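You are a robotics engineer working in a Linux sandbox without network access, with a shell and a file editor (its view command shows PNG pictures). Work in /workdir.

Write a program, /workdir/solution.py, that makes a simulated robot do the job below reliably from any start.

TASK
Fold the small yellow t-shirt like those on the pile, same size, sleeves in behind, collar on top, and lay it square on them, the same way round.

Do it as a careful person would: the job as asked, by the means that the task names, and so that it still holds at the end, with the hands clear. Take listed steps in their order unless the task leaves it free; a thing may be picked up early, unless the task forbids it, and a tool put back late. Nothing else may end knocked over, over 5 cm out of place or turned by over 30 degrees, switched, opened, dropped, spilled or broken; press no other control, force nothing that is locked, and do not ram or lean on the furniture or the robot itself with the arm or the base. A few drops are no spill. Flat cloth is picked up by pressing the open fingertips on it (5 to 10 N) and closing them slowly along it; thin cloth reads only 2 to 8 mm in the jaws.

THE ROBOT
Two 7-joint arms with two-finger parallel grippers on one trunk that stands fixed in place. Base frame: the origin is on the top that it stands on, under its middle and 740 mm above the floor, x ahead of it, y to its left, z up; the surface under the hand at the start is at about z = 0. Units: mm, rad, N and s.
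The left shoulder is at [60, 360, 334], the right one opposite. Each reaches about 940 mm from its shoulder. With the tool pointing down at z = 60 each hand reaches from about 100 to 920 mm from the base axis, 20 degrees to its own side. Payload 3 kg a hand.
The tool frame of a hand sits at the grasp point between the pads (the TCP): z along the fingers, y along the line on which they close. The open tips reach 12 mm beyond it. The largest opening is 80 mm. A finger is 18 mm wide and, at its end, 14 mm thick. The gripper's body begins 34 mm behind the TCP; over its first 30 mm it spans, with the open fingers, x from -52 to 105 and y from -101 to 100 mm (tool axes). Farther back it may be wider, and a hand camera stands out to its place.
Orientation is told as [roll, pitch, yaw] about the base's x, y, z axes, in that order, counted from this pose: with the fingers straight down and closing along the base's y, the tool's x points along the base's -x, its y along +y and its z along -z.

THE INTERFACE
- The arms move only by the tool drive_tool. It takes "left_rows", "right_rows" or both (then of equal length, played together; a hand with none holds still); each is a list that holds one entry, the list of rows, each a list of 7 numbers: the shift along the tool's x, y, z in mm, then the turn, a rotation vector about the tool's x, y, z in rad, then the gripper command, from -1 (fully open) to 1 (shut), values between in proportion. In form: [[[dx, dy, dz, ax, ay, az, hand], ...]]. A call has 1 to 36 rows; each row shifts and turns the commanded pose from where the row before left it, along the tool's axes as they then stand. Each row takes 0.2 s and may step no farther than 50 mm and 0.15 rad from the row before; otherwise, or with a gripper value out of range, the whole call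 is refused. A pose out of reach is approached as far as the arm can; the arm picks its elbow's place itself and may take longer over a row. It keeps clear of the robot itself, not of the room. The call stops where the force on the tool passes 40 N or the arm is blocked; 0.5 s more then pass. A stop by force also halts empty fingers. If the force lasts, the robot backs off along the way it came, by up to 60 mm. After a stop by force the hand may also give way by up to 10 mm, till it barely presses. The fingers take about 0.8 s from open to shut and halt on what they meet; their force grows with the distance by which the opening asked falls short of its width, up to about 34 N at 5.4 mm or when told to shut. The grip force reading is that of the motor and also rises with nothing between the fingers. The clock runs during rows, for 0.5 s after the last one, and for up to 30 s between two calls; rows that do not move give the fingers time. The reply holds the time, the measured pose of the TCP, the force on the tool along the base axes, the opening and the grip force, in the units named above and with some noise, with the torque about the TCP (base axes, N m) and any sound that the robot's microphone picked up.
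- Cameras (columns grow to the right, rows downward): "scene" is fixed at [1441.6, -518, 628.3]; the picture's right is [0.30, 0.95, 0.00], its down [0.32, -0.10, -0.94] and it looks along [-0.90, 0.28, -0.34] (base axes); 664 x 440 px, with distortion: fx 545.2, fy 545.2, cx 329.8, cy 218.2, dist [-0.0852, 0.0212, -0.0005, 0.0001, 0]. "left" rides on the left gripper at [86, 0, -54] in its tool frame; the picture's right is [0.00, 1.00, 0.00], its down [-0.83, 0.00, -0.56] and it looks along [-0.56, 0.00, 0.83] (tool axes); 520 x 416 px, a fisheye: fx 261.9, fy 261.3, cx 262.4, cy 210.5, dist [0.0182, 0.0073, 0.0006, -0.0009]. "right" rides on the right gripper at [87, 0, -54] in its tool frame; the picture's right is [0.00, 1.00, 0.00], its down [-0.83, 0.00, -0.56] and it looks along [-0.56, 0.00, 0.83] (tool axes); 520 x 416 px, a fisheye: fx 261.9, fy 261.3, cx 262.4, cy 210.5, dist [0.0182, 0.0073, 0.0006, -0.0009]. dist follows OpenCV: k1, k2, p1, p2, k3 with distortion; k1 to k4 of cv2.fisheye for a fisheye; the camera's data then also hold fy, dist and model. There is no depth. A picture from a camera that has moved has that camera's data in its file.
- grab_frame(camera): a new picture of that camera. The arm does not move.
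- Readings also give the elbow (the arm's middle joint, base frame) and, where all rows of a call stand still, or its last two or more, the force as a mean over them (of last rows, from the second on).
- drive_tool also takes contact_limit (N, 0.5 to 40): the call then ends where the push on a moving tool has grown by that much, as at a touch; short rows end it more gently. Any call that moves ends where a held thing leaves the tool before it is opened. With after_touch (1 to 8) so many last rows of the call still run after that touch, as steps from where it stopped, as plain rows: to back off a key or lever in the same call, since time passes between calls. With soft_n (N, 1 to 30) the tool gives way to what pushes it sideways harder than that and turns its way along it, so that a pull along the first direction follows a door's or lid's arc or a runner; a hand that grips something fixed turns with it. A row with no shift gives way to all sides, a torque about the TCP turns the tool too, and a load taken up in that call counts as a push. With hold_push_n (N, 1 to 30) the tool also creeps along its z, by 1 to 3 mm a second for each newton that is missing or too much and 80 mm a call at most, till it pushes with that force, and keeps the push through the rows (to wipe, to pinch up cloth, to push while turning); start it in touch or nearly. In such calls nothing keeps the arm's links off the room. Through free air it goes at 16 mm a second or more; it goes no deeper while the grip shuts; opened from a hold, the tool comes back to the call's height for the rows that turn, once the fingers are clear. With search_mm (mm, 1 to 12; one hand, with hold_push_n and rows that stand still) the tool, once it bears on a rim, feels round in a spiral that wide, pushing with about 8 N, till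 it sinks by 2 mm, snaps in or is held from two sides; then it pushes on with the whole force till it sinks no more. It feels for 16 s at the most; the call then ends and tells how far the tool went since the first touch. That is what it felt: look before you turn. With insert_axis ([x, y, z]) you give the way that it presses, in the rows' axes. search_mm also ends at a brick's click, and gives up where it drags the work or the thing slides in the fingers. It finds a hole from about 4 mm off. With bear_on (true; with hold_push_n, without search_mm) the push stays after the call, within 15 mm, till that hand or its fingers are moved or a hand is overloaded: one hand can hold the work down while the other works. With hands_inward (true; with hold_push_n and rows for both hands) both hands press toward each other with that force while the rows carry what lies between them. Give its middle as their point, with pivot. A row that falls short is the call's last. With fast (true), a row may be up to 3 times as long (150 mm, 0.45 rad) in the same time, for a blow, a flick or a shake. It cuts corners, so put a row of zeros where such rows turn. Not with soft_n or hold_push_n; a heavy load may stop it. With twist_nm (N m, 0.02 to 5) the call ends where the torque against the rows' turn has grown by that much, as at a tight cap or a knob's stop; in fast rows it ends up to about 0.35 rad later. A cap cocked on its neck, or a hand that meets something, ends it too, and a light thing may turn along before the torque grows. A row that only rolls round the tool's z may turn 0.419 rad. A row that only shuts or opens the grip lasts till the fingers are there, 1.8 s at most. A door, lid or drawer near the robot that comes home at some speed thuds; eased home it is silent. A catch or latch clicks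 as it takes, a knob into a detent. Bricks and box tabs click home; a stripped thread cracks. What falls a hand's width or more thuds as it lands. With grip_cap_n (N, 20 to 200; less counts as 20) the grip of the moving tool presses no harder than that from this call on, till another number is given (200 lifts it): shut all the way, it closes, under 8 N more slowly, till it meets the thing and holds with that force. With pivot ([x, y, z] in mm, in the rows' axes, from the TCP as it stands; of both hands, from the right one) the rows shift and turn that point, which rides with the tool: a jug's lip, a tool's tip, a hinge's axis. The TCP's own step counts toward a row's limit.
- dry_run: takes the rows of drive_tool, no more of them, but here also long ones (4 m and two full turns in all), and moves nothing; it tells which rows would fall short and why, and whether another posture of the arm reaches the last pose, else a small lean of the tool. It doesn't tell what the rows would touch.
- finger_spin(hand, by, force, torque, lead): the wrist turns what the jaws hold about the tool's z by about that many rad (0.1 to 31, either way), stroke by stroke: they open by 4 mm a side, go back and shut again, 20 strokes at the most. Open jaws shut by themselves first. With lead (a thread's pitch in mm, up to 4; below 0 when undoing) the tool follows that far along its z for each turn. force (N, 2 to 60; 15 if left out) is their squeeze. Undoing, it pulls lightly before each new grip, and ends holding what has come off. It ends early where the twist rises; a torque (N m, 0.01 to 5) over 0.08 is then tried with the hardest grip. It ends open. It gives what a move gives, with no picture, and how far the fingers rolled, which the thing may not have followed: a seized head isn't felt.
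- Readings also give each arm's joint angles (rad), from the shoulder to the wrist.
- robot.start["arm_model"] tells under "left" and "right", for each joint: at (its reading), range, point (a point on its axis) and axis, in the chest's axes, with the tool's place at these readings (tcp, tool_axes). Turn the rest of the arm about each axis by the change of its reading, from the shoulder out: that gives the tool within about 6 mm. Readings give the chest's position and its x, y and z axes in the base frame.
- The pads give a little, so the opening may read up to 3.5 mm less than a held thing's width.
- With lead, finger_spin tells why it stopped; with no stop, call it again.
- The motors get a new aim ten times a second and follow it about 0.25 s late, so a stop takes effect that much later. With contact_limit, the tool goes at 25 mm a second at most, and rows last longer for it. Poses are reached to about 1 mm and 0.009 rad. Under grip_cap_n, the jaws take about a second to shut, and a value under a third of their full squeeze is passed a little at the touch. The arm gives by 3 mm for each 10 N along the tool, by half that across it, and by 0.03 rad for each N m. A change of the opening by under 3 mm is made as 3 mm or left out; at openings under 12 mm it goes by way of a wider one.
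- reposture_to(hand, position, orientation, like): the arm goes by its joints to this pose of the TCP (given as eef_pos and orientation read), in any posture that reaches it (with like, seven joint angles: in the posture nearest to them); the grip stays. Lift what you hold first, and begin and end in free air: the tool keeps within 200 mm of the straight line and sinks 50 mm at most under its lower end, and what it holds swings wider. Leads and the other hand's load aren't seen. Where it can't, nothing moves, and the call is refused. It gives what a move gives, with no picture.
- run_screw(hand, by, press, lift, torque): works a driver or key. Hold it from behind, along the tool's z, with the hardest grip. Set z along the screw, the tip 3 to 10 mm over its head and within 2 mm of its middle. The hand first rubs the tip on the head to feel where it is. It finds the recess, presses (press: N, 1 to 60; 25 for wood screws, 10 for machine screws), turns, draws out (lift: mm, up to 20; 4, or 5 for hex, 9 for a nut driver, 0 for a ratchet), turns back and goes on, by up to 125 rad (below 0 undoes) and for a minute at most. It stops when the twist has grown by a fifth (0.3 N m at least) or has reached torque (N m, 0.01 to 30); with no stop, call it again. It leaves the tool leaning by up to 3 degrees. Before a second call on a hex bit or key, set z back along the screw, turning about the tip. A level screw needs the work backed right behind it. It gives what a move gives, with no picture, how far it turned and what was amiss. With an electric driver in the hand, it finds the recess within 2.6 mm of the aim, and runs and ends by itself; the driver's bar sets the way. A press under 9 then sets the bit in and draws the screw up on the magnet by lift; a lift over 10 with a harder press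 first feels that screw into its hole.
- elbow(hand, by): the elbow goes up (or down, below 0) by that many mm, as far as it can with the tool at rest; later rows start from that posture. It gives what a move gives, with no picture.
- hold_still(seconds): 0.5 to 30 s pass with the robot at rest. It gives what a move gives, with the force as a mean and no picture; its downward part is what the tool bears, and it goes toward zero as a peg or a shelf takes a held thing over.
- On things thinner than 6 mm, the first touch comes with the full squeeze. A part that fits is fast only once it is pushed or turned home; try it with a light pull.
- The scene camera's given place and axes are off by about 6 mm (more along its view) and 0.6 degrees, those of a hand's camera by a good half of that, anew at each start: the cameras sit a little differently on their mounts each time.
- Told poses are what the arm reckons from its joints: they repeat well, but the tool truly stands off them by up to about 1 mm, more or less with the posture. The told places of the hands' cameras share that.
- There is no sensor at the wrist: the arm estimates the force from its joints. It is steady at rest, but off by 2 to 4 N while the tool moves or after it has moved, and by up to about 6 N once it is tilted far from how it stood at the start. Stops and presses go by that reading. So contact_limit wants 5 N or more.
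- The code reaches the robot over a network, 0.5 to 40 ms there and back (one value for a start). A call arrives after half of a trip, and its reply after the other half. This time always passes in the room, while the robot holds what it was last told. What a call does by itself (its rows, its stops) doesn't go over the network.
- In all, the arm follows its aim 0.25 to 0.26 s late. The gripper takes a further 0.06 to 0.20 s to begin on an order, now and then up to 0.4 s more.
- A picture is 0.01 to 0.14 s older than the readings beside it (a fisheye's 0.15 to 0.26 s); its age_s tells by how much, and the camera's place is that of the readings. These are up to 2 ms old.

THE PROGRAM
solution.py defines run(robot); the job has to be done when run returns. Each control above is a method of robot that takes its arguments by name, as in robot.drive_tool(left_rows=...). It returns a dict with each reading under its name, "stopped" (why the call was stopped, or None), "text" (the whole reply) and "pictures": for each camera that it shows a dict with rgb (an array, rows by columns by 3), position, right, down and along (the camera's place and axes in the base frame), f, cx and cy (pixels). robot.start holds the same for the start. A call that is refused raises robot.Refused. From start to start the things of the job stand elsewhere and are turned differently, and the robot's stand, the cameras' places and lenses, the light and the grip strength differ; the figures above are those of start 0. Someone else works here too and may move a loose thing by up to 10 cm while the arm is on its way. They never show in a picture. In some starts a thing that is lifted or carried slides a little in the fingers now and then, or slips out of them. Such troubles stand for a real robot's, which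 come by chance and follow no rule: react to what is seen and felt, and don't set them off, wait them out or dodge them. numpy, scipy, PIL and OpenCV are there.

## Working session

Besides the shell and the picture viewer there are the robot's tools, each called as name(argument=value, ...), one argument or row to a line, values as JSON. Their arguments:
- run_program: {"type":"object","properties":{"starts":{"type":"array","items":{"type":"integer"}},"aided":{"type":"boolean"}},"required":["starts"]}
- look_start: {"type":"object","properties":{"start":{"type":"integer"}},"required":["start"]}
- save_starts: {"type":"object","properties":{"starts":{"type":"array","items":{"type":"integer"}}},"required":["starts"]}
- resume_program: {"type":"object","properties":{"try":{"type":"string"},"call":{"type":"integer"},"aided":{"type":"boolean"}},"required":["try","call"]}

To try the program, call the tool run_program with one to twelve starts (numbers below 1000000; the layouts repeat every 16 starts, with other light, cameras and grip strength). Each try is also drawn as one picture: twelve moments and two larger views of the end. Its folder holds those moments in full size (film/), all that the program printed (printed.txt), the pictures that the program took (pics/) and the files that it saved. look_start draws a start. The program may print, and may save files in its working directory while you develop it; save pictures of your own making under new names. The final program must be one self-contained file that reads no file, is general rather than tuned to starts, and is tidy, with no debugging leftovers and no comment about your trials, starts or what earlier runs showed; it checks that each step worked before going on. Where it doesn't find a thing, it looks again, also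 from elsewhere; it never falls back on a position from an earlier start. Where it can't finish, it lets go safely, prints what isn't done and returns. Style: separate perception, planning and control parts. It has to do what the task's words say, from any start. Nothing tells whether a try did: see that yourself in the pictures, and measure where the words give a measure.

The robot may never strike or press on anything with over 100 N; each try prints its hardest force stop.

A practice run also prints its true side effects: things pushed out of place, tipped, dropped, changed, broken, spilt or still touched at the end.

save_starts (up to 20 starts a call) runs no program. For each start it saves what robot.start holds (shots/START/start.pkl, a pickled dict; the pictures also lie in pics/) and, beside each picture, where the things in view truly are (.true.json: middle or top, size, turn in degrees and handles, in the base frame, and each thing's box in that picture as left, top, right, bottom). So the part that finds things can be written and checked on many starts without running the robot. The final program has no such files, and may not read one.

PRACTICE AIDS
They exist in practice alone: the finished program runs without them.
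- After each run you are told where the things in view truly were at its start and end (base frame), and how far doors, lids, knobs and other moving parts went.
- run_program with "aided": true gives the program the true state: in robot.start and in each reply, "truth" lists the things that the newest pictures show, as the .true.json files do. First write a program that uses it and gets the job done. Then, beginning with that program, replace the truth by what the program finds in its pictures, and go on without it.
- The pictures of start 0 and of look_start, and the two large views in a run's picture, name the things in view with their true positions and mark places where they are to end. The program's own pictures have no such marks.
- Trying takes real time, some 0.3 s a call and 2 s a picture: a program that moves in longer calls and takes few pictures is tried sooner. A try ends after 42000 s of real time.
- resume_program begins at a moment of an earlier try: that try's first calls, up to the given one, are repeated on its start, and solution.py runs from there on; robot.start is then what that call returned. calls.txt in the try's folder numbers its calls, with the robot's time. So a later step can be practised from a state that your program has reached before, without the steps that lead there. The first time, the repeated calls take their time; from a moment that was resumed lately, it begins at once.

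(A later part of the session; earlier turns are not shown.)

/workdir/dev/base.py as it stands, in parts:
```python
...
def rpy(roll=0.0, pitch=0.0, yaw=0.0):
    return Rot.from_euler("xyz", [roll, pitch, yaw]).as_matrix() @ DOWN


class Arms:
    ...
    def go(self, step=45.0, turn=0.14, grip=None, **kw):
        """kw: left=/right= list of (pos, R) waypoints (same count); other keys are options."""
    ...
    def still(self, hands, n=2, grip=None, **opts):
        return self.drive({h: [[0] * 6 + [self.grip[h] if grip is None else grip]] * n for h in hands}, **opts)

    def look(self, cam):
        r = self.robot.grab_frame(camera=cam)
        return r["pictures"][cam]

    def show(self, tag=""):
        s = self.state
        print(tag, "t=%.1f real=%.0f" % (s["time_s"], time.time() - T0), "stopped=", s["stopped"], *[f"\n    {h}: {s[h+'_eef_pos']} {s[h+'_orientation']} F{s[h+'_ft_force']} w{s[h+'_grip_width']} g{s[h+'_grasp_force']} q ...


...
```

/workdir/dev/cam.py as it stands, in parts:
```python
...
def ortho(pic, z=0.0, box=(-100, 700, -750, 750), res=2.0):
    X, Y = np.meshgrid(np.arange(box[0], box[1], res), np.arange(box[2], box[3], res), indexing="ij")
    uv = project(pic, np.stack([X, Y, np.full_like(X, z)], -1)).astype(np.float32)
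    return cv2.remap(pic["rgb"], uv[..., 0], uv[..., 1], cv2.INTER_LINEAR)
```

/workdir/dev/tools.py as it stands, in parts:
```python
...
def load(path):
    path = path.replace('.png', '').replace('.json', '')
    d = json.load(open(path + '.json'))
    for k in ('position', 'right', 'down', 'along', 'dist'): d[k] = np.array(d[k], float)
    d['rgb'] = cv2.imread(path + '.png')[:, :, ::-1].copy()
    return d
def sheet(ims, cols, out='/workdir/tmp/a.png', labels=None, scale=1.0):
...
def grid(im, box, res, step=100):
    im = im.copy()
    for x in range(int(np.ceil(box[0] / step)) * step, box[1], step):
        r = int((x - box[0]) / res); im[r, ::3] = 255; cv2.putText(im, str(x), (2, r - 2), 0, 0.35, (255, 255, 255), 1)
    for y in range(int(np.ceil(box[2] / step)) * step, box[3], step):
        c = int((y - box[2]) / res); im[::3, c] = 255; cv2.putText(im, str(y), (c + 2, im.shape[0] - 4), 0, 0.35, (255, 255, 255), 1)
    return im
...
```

run_program(
  starts=[9,10,11,12,13,14,15,0],
)

```text
start 9: the program ran to its end; ended at 2 s after 4 calls; force stops 0; side effects: none; picture: runs/005_start9/film.png
truly, at the start (base frame, mm): small yellow t-shirt middle [344.0, 44.0, 22.0], its own corners (two of the hem, then the upper outer ends) [[397.0, 63.0, 3.0], [340.0, 39.0, 2.0], [318.0, 109.0, 1.0], [377.0, -74.0, 2.0]], the middle of its top edge [295.0, 14.0, 2.0], 22% lying open; folded white t-shirt middle [316.0, 295.0, 31.0], turned 64.0 degrees; folded red t-shirt middle [311.0, 302.0, 10.0], turned 62.0 degrees
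truly, at the end (base frame, mm): small yellow t-shirt middle [344.0, 44.0, 22.0], its own corners (two of the hem, then the upper outer ends) [[397.0, 63.0, 3.0], [340.0, 39.0, 2.0], [318.0, 109.0, 1.0], [377.0, -74.0, 2.0]], the middle of its top edge [295.0, 14.0, 2.0], 22% lying open
wall 9575.575284481049
wall 9578.848627567291

start 10: the program ran to its end; ended at 2 s after 4 calls; force stops 0; side effects: none; picture: runs/005_start10/film.png
truly, at the start (base frame, mm): small yellow t-shirt middle [269.0, 10.0, 22.0], its own corners (two of the hem, then the upper outer ends) [[318.0, 36.0, 3.0], [265.0, 4.0, 2.0], [233.0, 71.0, 1.0], [318.0, -103.0, 2.0]], the middle of its top edge [225.0, -27.0, 2.0], 22% lying open; folded white t-shirt middle [310.0, 245.0, 31.0], turned 77.0 degrees; folded red t-shirt middle [302.0, 257.0, 10.0], turned 75.0 degrees
truly, at the end (base frame, mm): small yellow t-shirt middle [269.0, 10.0, 22.0], its own corners (two of the hem, then the upper outer ends) [[318.0, 36.0, 3.0], [265.0, 4.0, 2.0], [233.0, 71.0, 1.0], [318.0, -103.0, 2.0]], the middle of its top edge [225.0, -27.0, 2.0], 22% lying open
wall 9573.214154481888
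wall 9576.546035766602

start 11: the program ran to its end; ended at 3 s after 4 calls; force stops 0; side effects: none; picture: runs/005_start11/film.png
truly, at the start (base frame, mm): small yellow t-shirt middle [302.0, 200.0, 22.0], its own corners (two of the hem, then the upper outer ends) [[342.0, 238.0, 3.0], [300.0, 193.0, 2.0], [251.0, 248.0, 1.0], [381.0, 105.0, 2.0]], the middle of its top edge [270.0, 152.0, 2.0], 22% lying open; folded white t-shirt middle [349.0, 407.0, 31.0], turned 86.0 degrees; folded red t-shirt middle [339.0, 420.0, 10.0], turned 83.0 degrees
truly, at the end (base frame, mm): small yellow t-shirt middle [302.0, 200.0, 22.0], its own corners (two of the hem, then the upper outer ends) [[342.0, 238.0, 3.0], [300.0, 193.0, 2.0], [251.0, 248.0, 1.0], [381.0, 105.0, 2.0]], the middle of its top edge [270.0, 152.0, 2.0], 22% lying open
wall 9575.433476686478
wall 9579.285566091537

start 12: the program ran to its end; ended at 2 s after 4 calls; force stops 0; side effects: none; picture: runs/005_start12/film.png
truly, at the start (base frame, mm): small yellow t-shirt middle [258.0, 17.0, 22.0], its own corners (two of the hem, then the upper outer ends) [[305.0, 46.0, 3.0], [255.0, 11.0, 2.0], [218.0, 74.0, 1.0], [316.0, -92.0, 2.0]], the middle of its top edge [217.0, -24.0, 2.0], 22% lying open; folded white t-shirt middle [304.0, 263.0, 31.0], turned 90.0 degrees; folded red t-shirt middle [294.0, 272.0, 10.0], turned 87.0 degrees
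truly, at the end (base frame, mm): small yellow t-shirt middle [258.0, 17.0, 22.0], its own corners (two of the hem, then the upper outer ends) [[305.0, 46.0, 3.0], [255.0, 11.0, 2.0], [218.0, 74.0, 1.0], [316.0, -92.0, 2.0]], the middle of its top edge [217.0, -24.0, 2.0], 22% lying open
wall 9575.373361349106
wall 9579.109162807465

start 13: the program ran to its end; ended at 2 s after 4 calls; force stops 0; side effects: none; picture: runs/005_start13/film.png
truly, at the start (base frame, mm): small yellow t-shirt middle [274.0, 73.0, 22.0], its own corners (two of the hem, then the upper outer ends) [[327.0, 89.0, 3.0], [269.0, 68.0, 2.0], [250.0, 139.0, 1.0], [301.0, -47.0, 2.0]], the middle of its top edge [223.0, 45.0, 2.0], 22% lying open; folded white t-shirt middle [333.0, 419.0, 31.0], turned 66.0 degrees; folded red t-shirt middle [328.0, 425.0, 10.0], turned 64.0 degrees
truly, at the end (base frame, mm): small yellow t-shirt middle [274.0, 73.0, 22.0], its own corners (two of the hem, then the upper outer ends) [[327.0, 89.0, 3.0], [269.0, 68.0, 2.0], [250.0, 139.0, 1.0], [301.0, -47.0, 2.0]], the middle of its top edge [223.0, 45.0, 2.0], 22% lying open
wall 9574.682626247406
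wall 9577.96708035469

start 14: the program ran to its end; ended at 2 s after 4 calls; force stops 0; side effects: none; picture: runs/005_start14/film.png
truly, at the start (base frame, mm): small yellow t-shirt middle [279.0, -28.0, 22.0], its own corners (two of the hem, then the upper outer ends) [[335.0, -25.0, 3.0], [273.0, -32.0, 2.0], [272.0, 42.0, 1.0], [278.0, -151.0, 2.0]], the middle of its top edge [224.0, -44.0, 2.0], 22% lying open; folded white t-shirt middle [313.0, 217.0, 31.0], turned 83.0 degrees; folded red t-shirt middle [304.0, 232.0, 10.0], turned 81.0 degrees
truly, at the end (base frame, mm): small yellow t-shirt middle [279.0, -28.0, 22.0], its own corners (two of the hem, then the upper outer ends) [[335.0, -25.0, 3.0], [273.0, -32.0, 2.0], [272.0, 42.0, 1.0], [278.0, -151.0, 2.0]], the middle of its top edge [224.0, -44.0, 2.0], 22% lying open
wall 9575.909711837769
wall 9579.289910316467

start 15: the program ran to its end; ended at 3 s after 4 calls; force stops 0; side effects: none; picture: runs/005_start15/film.png
truly, at the start (base frame, mm): small yellow t-shirt middle [297.0, 238.0, 22.0], its own corners (two of the hem, then the upper outer ends) [[352.0, 239.0, 3.0], [291.0, 234.0, 2.0], [291.0, 308.0, 1.0], [291.0, 115.0, 2.0]], the middle of its top edge [241.0, 224.0, 2.0], 22% lying open; folded white t-shirt middle [238.0, 542.0, 31.0], turned 98.0 degrees; folded red t-shirt middle [224.0, 543.0, 10.0], turned 95.0 degrees
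truly, at the end (base frame, mm): small yellow t-shirt middle [297.0, 238.0, 22.0], its own corners (two of the hem, then the upper outer ends) [[352.0, 239.0, 3.0], [291.0, 234.0, 2.0], [291.0, 308.0, 1.0], [291.0, 115.0, 2.0]], the middle of its top edge [241.0, 224.0, 2.0], 22% lying open
wall 9584.897077560425
wall 9588.13520693779

start 0: the program ran to its end; ended at 3 s after 4 calls; force stops 0; side effects: none; picture: runs/005_start0/film.png
truly, at the start (base frame, mm): small yellow t-shirt middle [346.0, -113.0, 22.0], its own corners (two of the hem, then the upper outer ends) [[400.0, -99.0, 3.0], [341.0, -118.0, 2.0], [326.0, -46.0, 1.0], [368.0, -234.0, 2.0]], the middle of its top edge [295.0, -138.0, 2.0], 22% lying open
truly, at the end (base frame, mm): small yellow t-shirt middle [346.0, -113.0, 22.0], its own corners (two of the hem, then the upper outer ends) [[400.0, -99.0, 3.0], [341.0, -118.0, 2.0], [326.0, -46.0, 1.0], [368.0, -234.0, 2.0]], the middle of its top edge [295.0, -138.0, 2.0], 22% lying open
wall 9587.109766960144
wall 9590.667824983597
```

```bash
cd /workdir; python3 - <<'EOF'
exec(open('/workdir/dev/tools.py').read())
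ims=[];box=(-200,700,-1000,1000)
for s in range(16):
    r=glob.glob(f'runs/00[45]_start{s}')[0]
    L=load(r+'/pics/002_left'); R=load(r+'/pics/003_right')
    a=ortho(L,0,box,4.); b=ortho(R,0,box,4.)
    a[:,:250]=b[:,:250]
    ims.append(grid(a,box,4.,200))
sheet(ims,3,labels=range(16))
EOF
```

```text
(no output)
```

View /workdir/tmp/a.png

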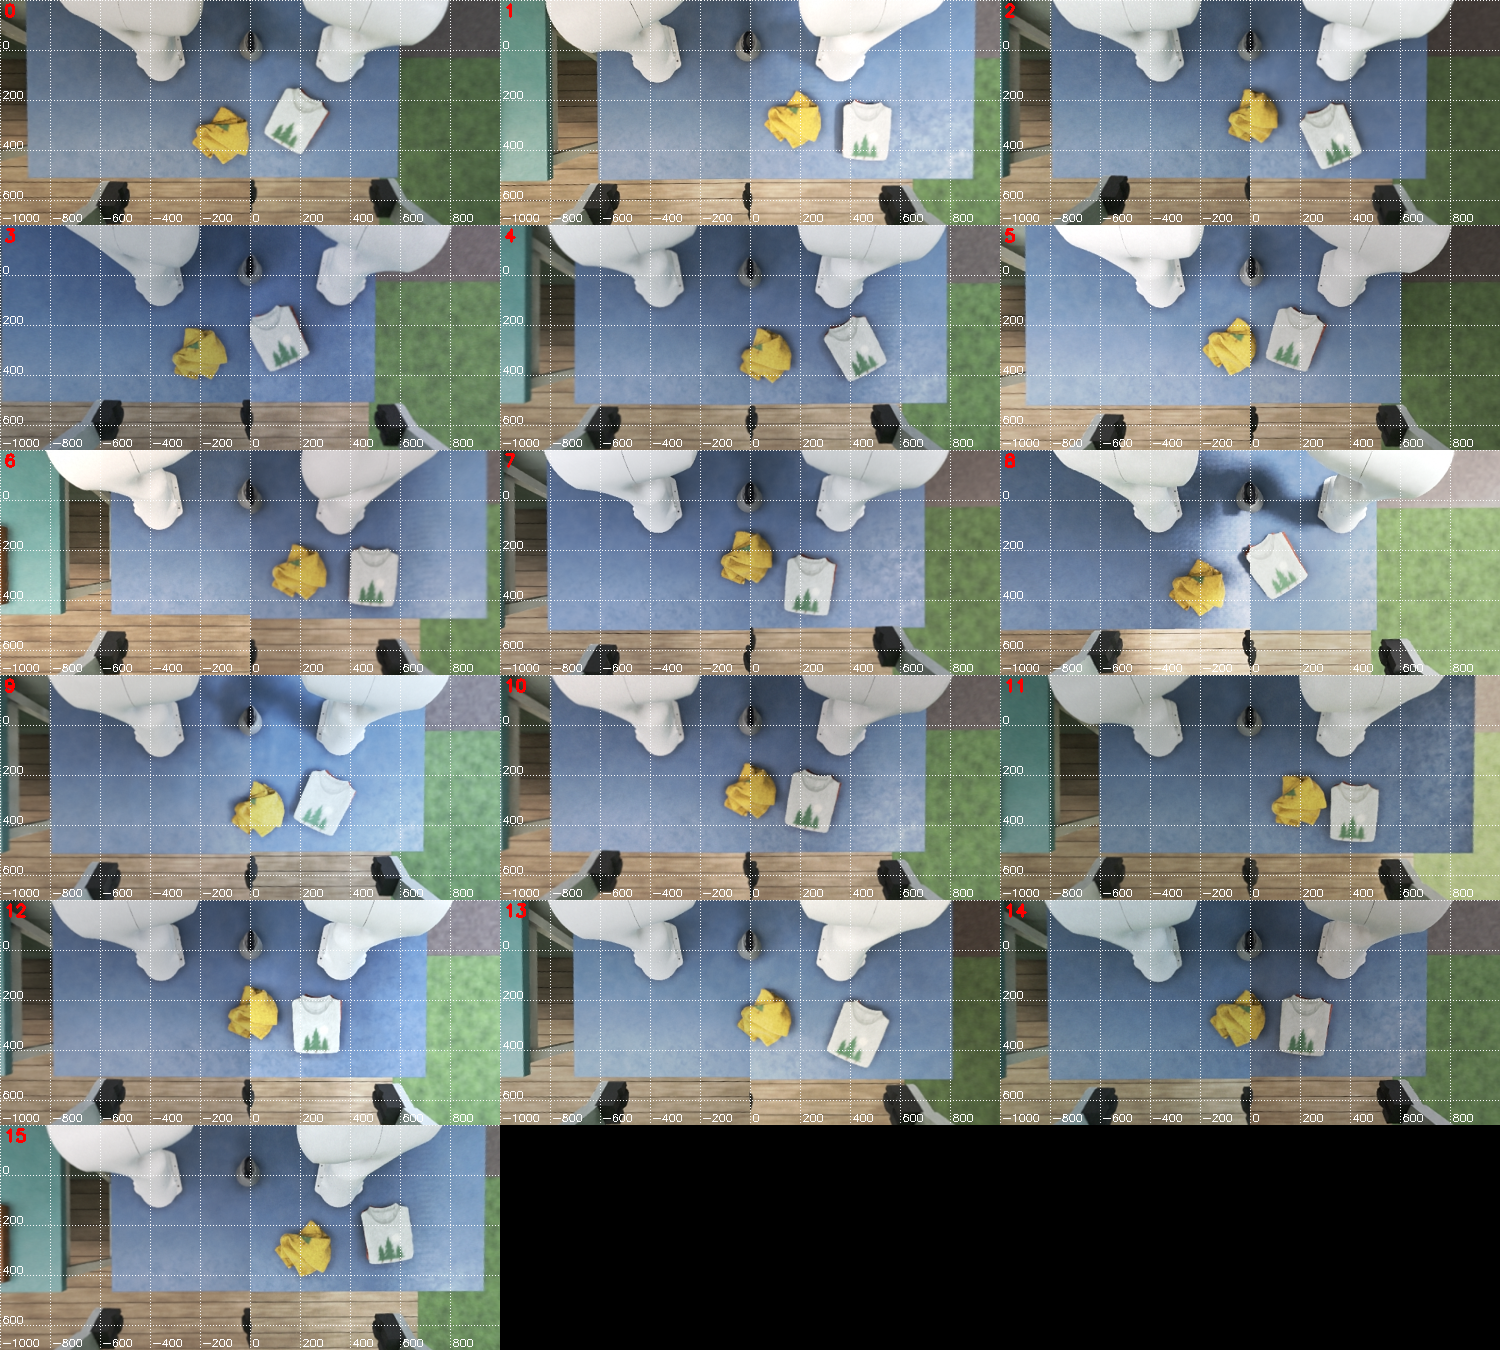

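```bash
cd /workdir && cat runs/003_start0/calls.txt && cat > dev/dbg.py <<'EOF'


def truth(A, cam="scene"):
    r = A.robot.grab_frame(camera=cam)
    A.state.update(r)
    for t in r.get("truth") or []:
        if "yellow" in t["name"]:
            print("   truth", t["own_corners"], "neck", t["neck"], "open", t["lies_open"], "top", t["top_z"], flush=True)
            return np.array(t["own_corners"] + [t["neck"]])
EOF
cat > dev/e4.py <<'EOF'
def run(robot):
    A = Arms(robot)
    yaw = -1.1
    d = np.array([np.cos(yaw), np.sin(yaw), 0])
    tip = np.array([363, -84, 332.0])
    A.go(left=(tip - 250 * d + [0, 0, 0], rpy(0, -1.1, yaw)))
    A.show("view"); A.look("left")
    A.go(left=(tip - 100 * d + [0, 0, 10], rpy(0, -1.57, yaw)))
    A.show("view"); A.look("left")
    A.go(left=(tip + [0, 0, 15], None), step=30)
    A.look("left"); truth(A)
    A.still(["left"], 2, grip=1)
    A.show("shut"); A.look("left"); truth(A)
    A.go(right=((368, -150, 600), None), step=40)
    A.still(["right"], 2, grip=-1)
    truth(A)
    A.go(right=((330, -400, 500), rpy(0, 0, 1.2)), left=((380, -100, 680), rpy(0, -0.6, -1.1)))
    A.show("up"); truth(A); A.look("left")
    A.go(right=((300, -350, 200), rpy(0, -1.1, 1.2)))
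    A.show("up"); truth(A); A.look("right")
EOF
cat dev/base.py dev/cam.py dev/dbg.py dev/e4.py > solution.py
```

```text
1 3.5 s drive_tool
2 3.5 s grab_frame
3 5.5 s drive_tool
4 7.4 s drive_tool
5 7.4 s grab_frame
6 11.8 s drive_tool
7 11.8 s grab_frame
8 14.7 s drive_tool
9 14.7 s grab_frame
10 18.7 s drive_tool
11 18.7 s grab_frame
12 18.7 s grab_frame
13 18.8 s grab_frame
14 21.3 s hold_still
15 21.3 s grab_frame
```

resume_program(
  try="runs/003_start0",
  call=13,
  aided=true,
)

```text
start 0: the program ran to its end; ended at 34 s after 19 calls; force stops 0; side effects: none; picture: runs/006_start0/film.png
truly, at the start (base frame, mm): small yellow t-shirt middle [346.0, -113.0, 22.0], its own corners (two of the hem, then the upper outer ends) [[400.0, -99.0, 3.0], [341.0, -118.0, 2.0], [326.0, -46.0, 1.0], [368.0, -234.0, 2.0]], the middle of its top edge [295.0, -138.0, 2.0], 22% lying open
truly, at the end (base frame, mm): small yellow t-shirt middle [401.0, -155.0, 21.0], its own corners (two of the hem, then the upper outer ends) [[440.0, -81.0, 2.0], [493.0, -202.0, 39.0], [384.0, 11.0, 6.0], [501.0, -171.0, 1.0]], the middle of its top edge [284.0, -134.0, 2.0], 27% lying open
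 the commanded pose is now the measured one 
    left: [307.3, 222.7, 269.4] [0.038, -0.277, -1.448] F[-0.2, 0.3, -0.3] w79.9 g0.1 q[0.04, -1.011, 0.41, 3.033, 0.695, 1.033, -1.503] 
    right: [366.4, -150.5, 681.4] [0.0, 0.0, 1.201] F[-0.1, 0.5, -0.8] w4.0 g33.9 q[0.192, -0.384, 0.265, 1.522, 0.108, 1.99, -0.716]
view t=22.3 real=140 stopped= stopped in row 2 (left hand): the arm was blocked; the commanded pose is now the measured one 
    left: [307.0, 221.3, 269.1] [0.037, -0.286, -1.449] F[0.8, 0.1, -1.1] w79.9 g0.0 q[0.037, -1.011, 0.415, 3.035, 0.709, 1.035, -1.511] 
    right: [366.3, -150.6, 681.5] [0.0, -0.002, 1.201] F[0.0, 0.7, -0.4] w4.0 g33.7 q[0.192, -0.384, 0.265, 1.522, 0.108, 1.99, -0.716]
   truth [[403.0, -112.0, 552.0], [414.0, -76.0, 480.0], [374.0, -133.0, 327.0], [443.0, -128.0, 512.0]] neck [384.0, -164.0, 414.0] open 0.11 top 685.0
shut t=26.7 real=171 stopped= None 
    left: [362.3, -84.0, 347.7] [0.034, -0.285, -1.45] F[0.5, -0.2, -1.7] w0.0 g23.4 q[-0.173, -0.347, 1.061, 2.272, 0.571, 0.848, -0.883] 
    right: [366.3, -150.6, 681.5] [0.0, -0.002, 1.201] F[0.1, 0.2, -0.6] w4.0 g34.0 q[0.192, -0.384, 0.265, 1.522, 0.108, 1.99, -0.716]
   truth [[402.0, -112.0, 552.0], [415.0, -75.0, 480.0], [370.0, -132.0, 327.0], [443.0, -130.0, 512.0]] neck [381.0, -161.0, 413.0] open 0.11 top 685.0
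   truth [[440.0, -81.0, 2.0], [493.0, -202.0, 40.0], [384.0, 11.0, 6.0], [501.0, -171.0, 1.0]] neck [284.0, -134.0, 2.0] open 0.27 top 75.0
up t=31.6 real=200 stopped= None 
    left: [380.1, -99.1, 679.8] [0.002, -0.6, -1.1] F[0.4, -0.3, -1.2] w0.0 g23.6 q[-0.23, -0.433, 0.848, 1.628, 0.592, 1.255, -0.466] 
    right: [329.6, -399.7, 500.4] [0.0, -0.004, 1.201] F[0.7, -0.2, 0.3] w79.9 g0.1 q[0.122, -0.904, -0.157, 2.384, -0.12, 1.653, -1.187]
   truth [[440.0, -81.0, 2.0], [493.0, -202.0, 39.0], [384.0, 11.0, 6.0], [501.0, -171.0, 1.0]] neck [284.0, -134.0, 2.0] open 0.27 top 77.0
up t=34.1 real=203 stopped= stopped in row 4 (right hand): the arm was blocked (upper arm on something outside); the commanded pose is now the measured one 
    left: [379.2, -99.6, 679.7] [0.002, -0.6, -1.1] F[0.5, 1.3, -1.2] w0.0 g24.1 q[-0.229, -0.433, 0.848, 1.628, 0.592, 1.255, -0.464] 
    right: [333.5, -386.8, 401.1] [0.014, -0.347, 1.199] F[-0.8, -0.7, 1.5] w79.9 g0.0 q[0.127, -1.038, -0.342, 2.723, 0.042, 1.337, -1.276]
   truth [[440.0, -81.0, 2.0], [493.0, -202.0, 39.0], [384.0, 11.0, 6.0], [501.0, -171.0, 1.0]] neck [284.0, -134.0, 2.0] open 0.27 top 77.0
```

```bash
cd /workdir; python3 - <<'EOF'
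exec(open('/workdir/dev/tools.py').read())
ims=[];box=(50,600,-500,700)
for s in [0,1,3,6,8,9,11,13]:
    r=glob.glob(f'runs/00[45]_start{s}')[0]
    L=load(r+'/pics/002_left')
    a=ortho(L,0,box,3.).astype(np.float32)+4
    R,G,B=a[...,0],a[...,1],a[...,2]
    s1=(R-B)/(R+B); s2=(G-R)/(G+R)
    ims+= [(a-4).astype(np.uint8), cv2.applyColorMap(np.clip((s1+0.5)/1.4*255,0,255).astype(np.uint8),cv2.COLORMAP_TURBO)[:,:,::-1], cv2.applyColorMap(np.clip((s2+0.5)*255,0,255).astype(np.uint8),cv2.COLORMAP_TURBO)[:,:,::-1]]
    y=s1>0.5; t=(s1<-0.1)
    print(s,'yellow',np.percentile(s1[y],[5,50,95]).round(2),np.percentile(s2[y],[5,50,95]).round(2),'table',np.percentile(s1[t],[5,50,95]).round(2),np.percentile(s2[t],[5,50,95]).round(2))
sheet(ims,3)
EOF
```

```text
0 yellow [0.5  0.51 0.52] [-0.11 -0.11 -0.1 ] table [-0.22 -0.18 -0.12] [0.06 0.08 0.1 ]
1 yellow [0.5  0.51 0.57] [-0.14 -0.13 -0.11] table [-0.18 -0.14 -0.1 ] [0.04 0.07 0.09]Traceback (most recent call last):
  File "<stdin>", line 11, in <module>
    return _quantile_unchecked(
        a, q, axis, out, overwrite_input, method, keepdims, weights)
    return _ureduce(a,
                    func=_quantile_ureduce_func,
    ...<5 lines>...
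                    overwrite_input=overwrite_input,
                    method=method)
    r = func(a, **kwargs)
    result = _quantile(arr,
                       quantiles=q,
    ...<2 lines>...
                       out=out,
                       weights=wgt)
    slices_having_nans = np.isnan(arr[-1, ...])
                                  ~~~^^^^^^^^^
IndexError: index -1 is out of bounds for axis 0 with size 0
```

View /workdir/tmp/a.png

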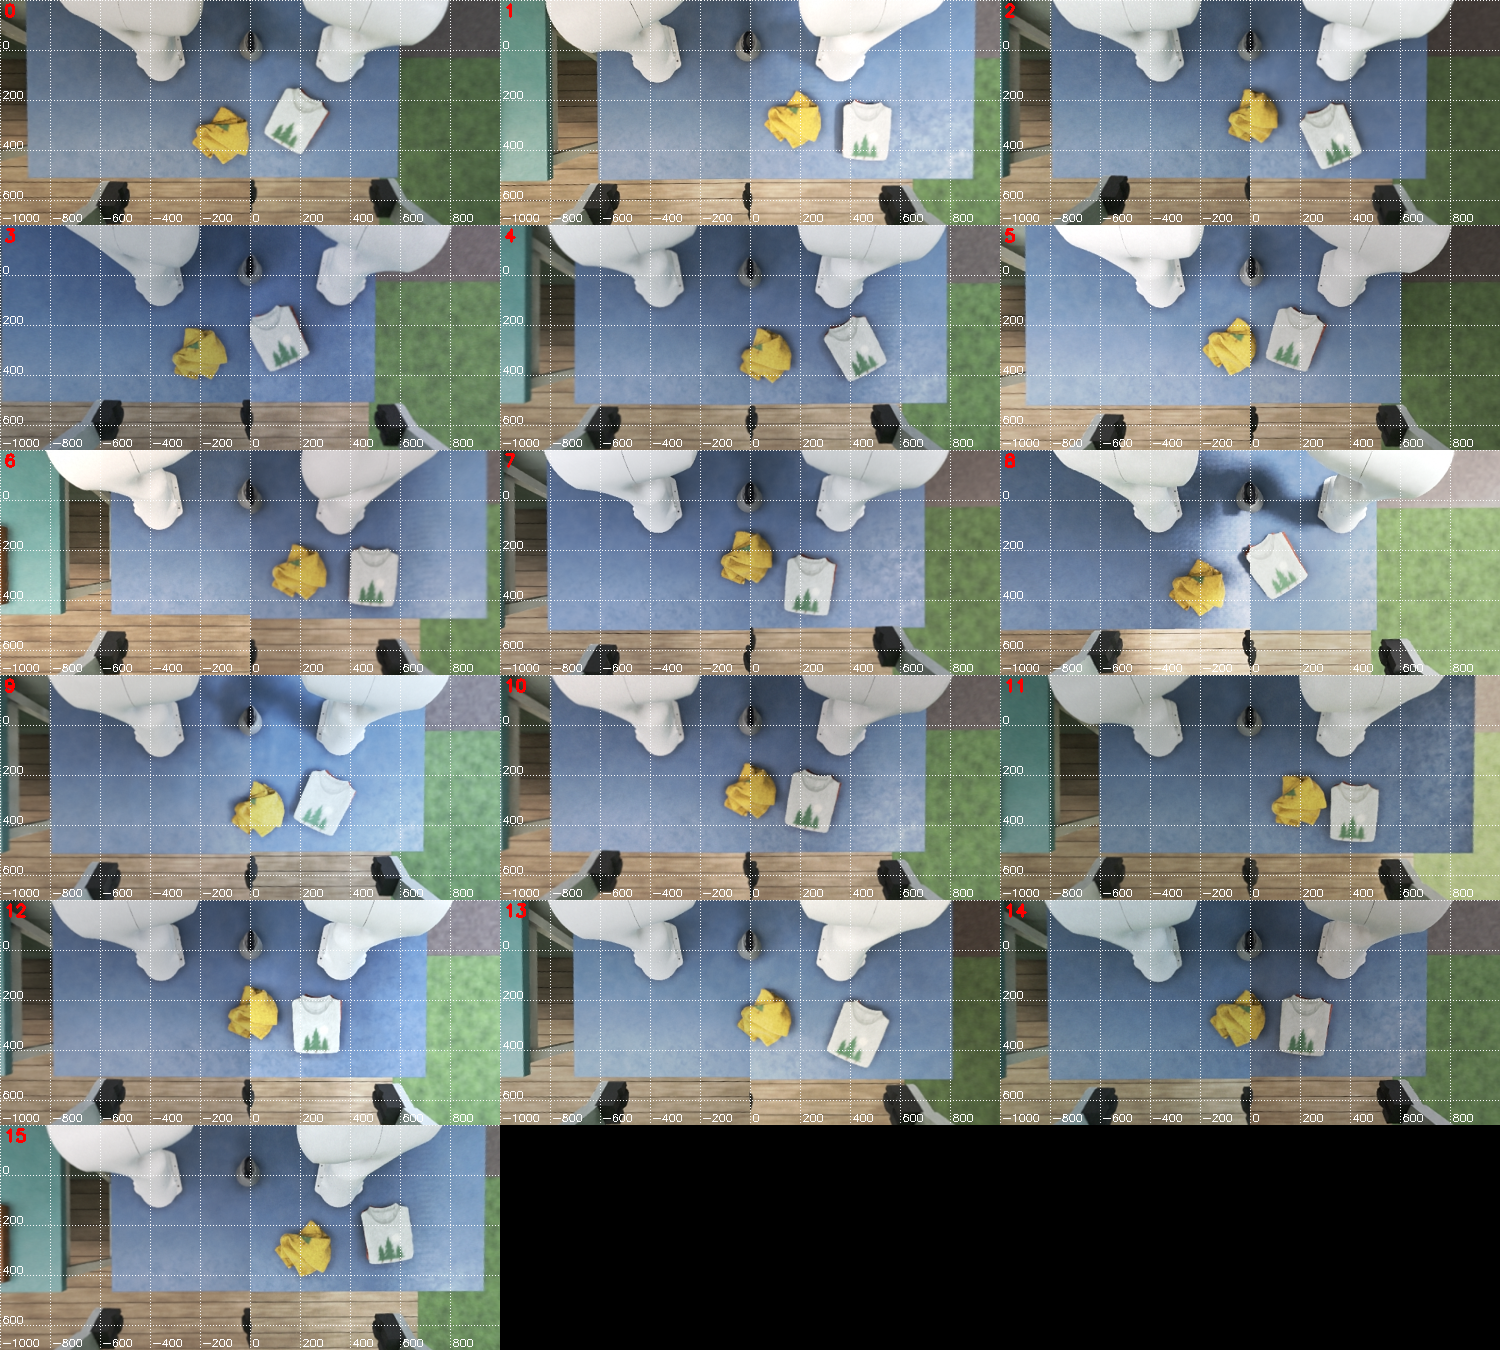

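```bash
cd /workdir; python3 - <<'EOF'
exec(open('/workdir/dev/tools.py').read())
ims=[];box=(50,600,-400,700)
for s in range(16):
  for cam in ('002_left','003_right'):
    r=glob.glob(f'runs/00[45]_start{s}')[0]
    L=load(r+'/pics/'+cam)
    a=ortho(L,0,box,4.).astype(np.float32)+4
    R,G,B=a[...,0],a[...,1],a[...,2]
    s1=(G-B)/(G+B); s2=(G-R)/(G+R)
    if s in (0,3,8,9,13) and cam=='002_left': ims+= [(a-4).astype(np.uint8), cv2.applyColorMap(np.clip((s1+0.3)/0.8*255,0,255).astype(np.uint8),cv2.COLORMAP_TURBO)[:,:,::-1], cv2.applyColorMap(np.clip((s2+0.4)/.8*255,0,255).astype(np.uint8),cv2.COLORMAP_TURBO)[:,:,::-1]]
    y=(s1>0.2)&(s2<0); y[105:]=0; y=cv2.erode(y.astype(np.uint8),np.ones((3,3)))>0; t=(s1<-0.03)
    w=slice(120,130),slice(60,110)
    print(s,'yellow',np.percentile(s1[y],[5,50,95]).round(2),np.percentile(s2[y],[5,95]).round(2),'table',np.percentile(s1[t],[5,50,95]).round(2),np.percentile(s2[t],[5,95]).round(2),'wood',np.percentile(s1[w],[50,99]).round(2))
sheet(ims,3)
EOF
```

```text
0 yellow [0.31 0.36 0.39] [-0.1  -0.03] table [-0.12 -0.09 -0.06] [0.05 0.1 ] wood [0.03 0.12]
0 yellow [0.33 0.39 0.43] [-0.13 -0.05] table [-0.1  -0.08 -0.05] [0.05 0.09] wood [0.13 0.14]
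1 yellow [0.3  0.35 0.4 ] [-0.11 -0.04] table [-0.1  -0.07 -0.05] [0.03 0.09] wood [0.08 0.14]
1 yellow [0.29 0.36 0.41] [-0.12 -0.05] table [-0.09 -0.06 -0.04] [0.04 0.08] wood [0.09 0.12]
2 yellow [0.31 0.37 0.39] [-0.11 -0.05] table [-0.12 -0.1  -0.07] [0.05 0.1 ] wood [0.09 0.11]
2 yellow [0.32 0.37 0.4 ] [-0.11 -0.05] table [-0.12 -0.11 -0.07] [0.07 0.11] wood [0.11 0.13]
3 yellow [0.25 0.31 0.35] [-0.09 -0.04] table [-0.17 -0.14 -0.05] [0.03 0.12] wood [-0.02  0.06]
3 yellow [0.28 0.33 0.36] [-0.08 -0.03] table [-0.17 -0.15 -0.07] [0.06 0.14] wood [0.05 0.07]
4 yellow [0.3  0.36 0.38] [-0.1  -0.04] table [-0.14 -0.1  -0.07] [0.06 0.1 ] wood [0.  0.1]
4 yellow [0.29 0.35 0.39] [-0.1  -0.04] table [-0.14 -0.11 -0.08] [0.06 0.11] wood [0.07 0.1 ]
5 yellow [0.26 0.33 0.39] [-0.11 -0.04] table [-0.12 -0.09 -0.05] [0.04 0.1 ] wood [0.05 0.1 ]
5 yellow [0.28 0.34 0.38] [-0.1  -0.04] table [-0.12 -0.09 -0.06] [0.05 0.1 ] wood [0.1  0.14]
6 yellow [0.32 0.37 0.39] [-0.12 -0.06] table [-0.13 -0.1  -0.08] [0.04 0.09] wood [0.1  0.11]
6 yellow [0.3  0.36 0.4 ] [-0.13 -0.07] table [-0.12 -0.09 -0.06] [0.04 0.08] wood [0.11 0.12]
7 yellow [0.31 0.36 0.38] [-0.11 -0.06] table [-0.14 -0.09 -0.07] [0.04 0.1 ] wood [0.01 0.1 ]
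7 yellow [0.3  0.36 0.38] [-0.11 -0.06] table [-0.14 -0.1  -0.07] [0.03 0.1 ] wood [0.09 0.11]
8 yellow [0.3  0.35 0.39] [-0.12 -0.04] table [-0.11 -0.08 -0.03] [0.04 0.1 ] wood [0.07 0.13]
8 yellow [0.29 0.37 0.4 ] [-0.13 -0.04] table [-0.12 -0.09 -0.03] [0.02 0.1 ] wood [0.06 0.09]
9 yellow [0.22 0.28 0.34] [-0.06 -0.  ] table [-0.15 -0.11 -0.06] [0.06 0.14] wood [-0.03  0.07]
9 yellow [0.23 0.31 0.38] [-0.1  -0.03] table [-0.12 -0.08 -0.04] [0.03 0.1 ] wood [0.05 0.07]
10 yellow [0.32 0.37 0.4 ] [-0.12 -0.06] table [-0.12 -0.08 -0.05] [0.04 0.09] wood [0.09 0.11]
10 yellow [0.31 0.37 0.39] [-0.12 -0.06] table [-0.13 -0.09 -0.06] [0.05 0.09] wood [0.08 0.11]
11 yellow [0.34 0.39 0.42] [-0.11 -0.05] table [-0.11 -0.09 -0.07] [0.07 0.1 ] wood [0.1  0.14]
11 yellow [0.28 0.37 0.41] [-0.11 -0.03] table [-0.11 -0.09 -0.06] [0.07 0.11] wood [0.12 0.13]
12 yellow [0.3  0.35 0.37] [-0.09 -0.03] table [-0.15 -0.11 -0.08] [0.06 0.12] wood [0.01 0.1 ]
12 yellow [0.29 0.35 0.38] [-0.11 -0.04] table [-0.14 -0.12 -0.08] [0.05 0.11] wood [0.06 0.09]
13 yellow [0.27 0.35 0.39] [-0.11 -0.04] table [-0.11 -0.08 -0.03] [0.04 0.1 ] wood [0.09 0.12]
13 yellow [0.27 0.33 0.38] [-0.09 -0.03] table [-0.13 -0.1  -0.05] [0.06 0.12] wood [0.09 0.11]
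14 yellow [0.33 0.39 0.42] [-0.13 -0.08] table [-0.11 -0.09 -0.06] [0.05 0.1 ] wood [0.   0.14]
14 yellow [0.33 0.37 0.4 ] [-0.09 -0.02] table [-0.13 -0.11 -0.08] [0.1  0.14] wood [0.07 0.09]
15 yellow [0.31 0.36 0.39] [-0.1  -0.03] table [-0.13 -0.11 -0.08] [0.07 0.11] wood [0.09 0.1 ]
15 yellow [0.3  0.35 0.38] [-0.12 -0.05] table [-0.13 -0.11 -0.08] [0.05 0.1 ] wood [0.09 0.1 ]
```

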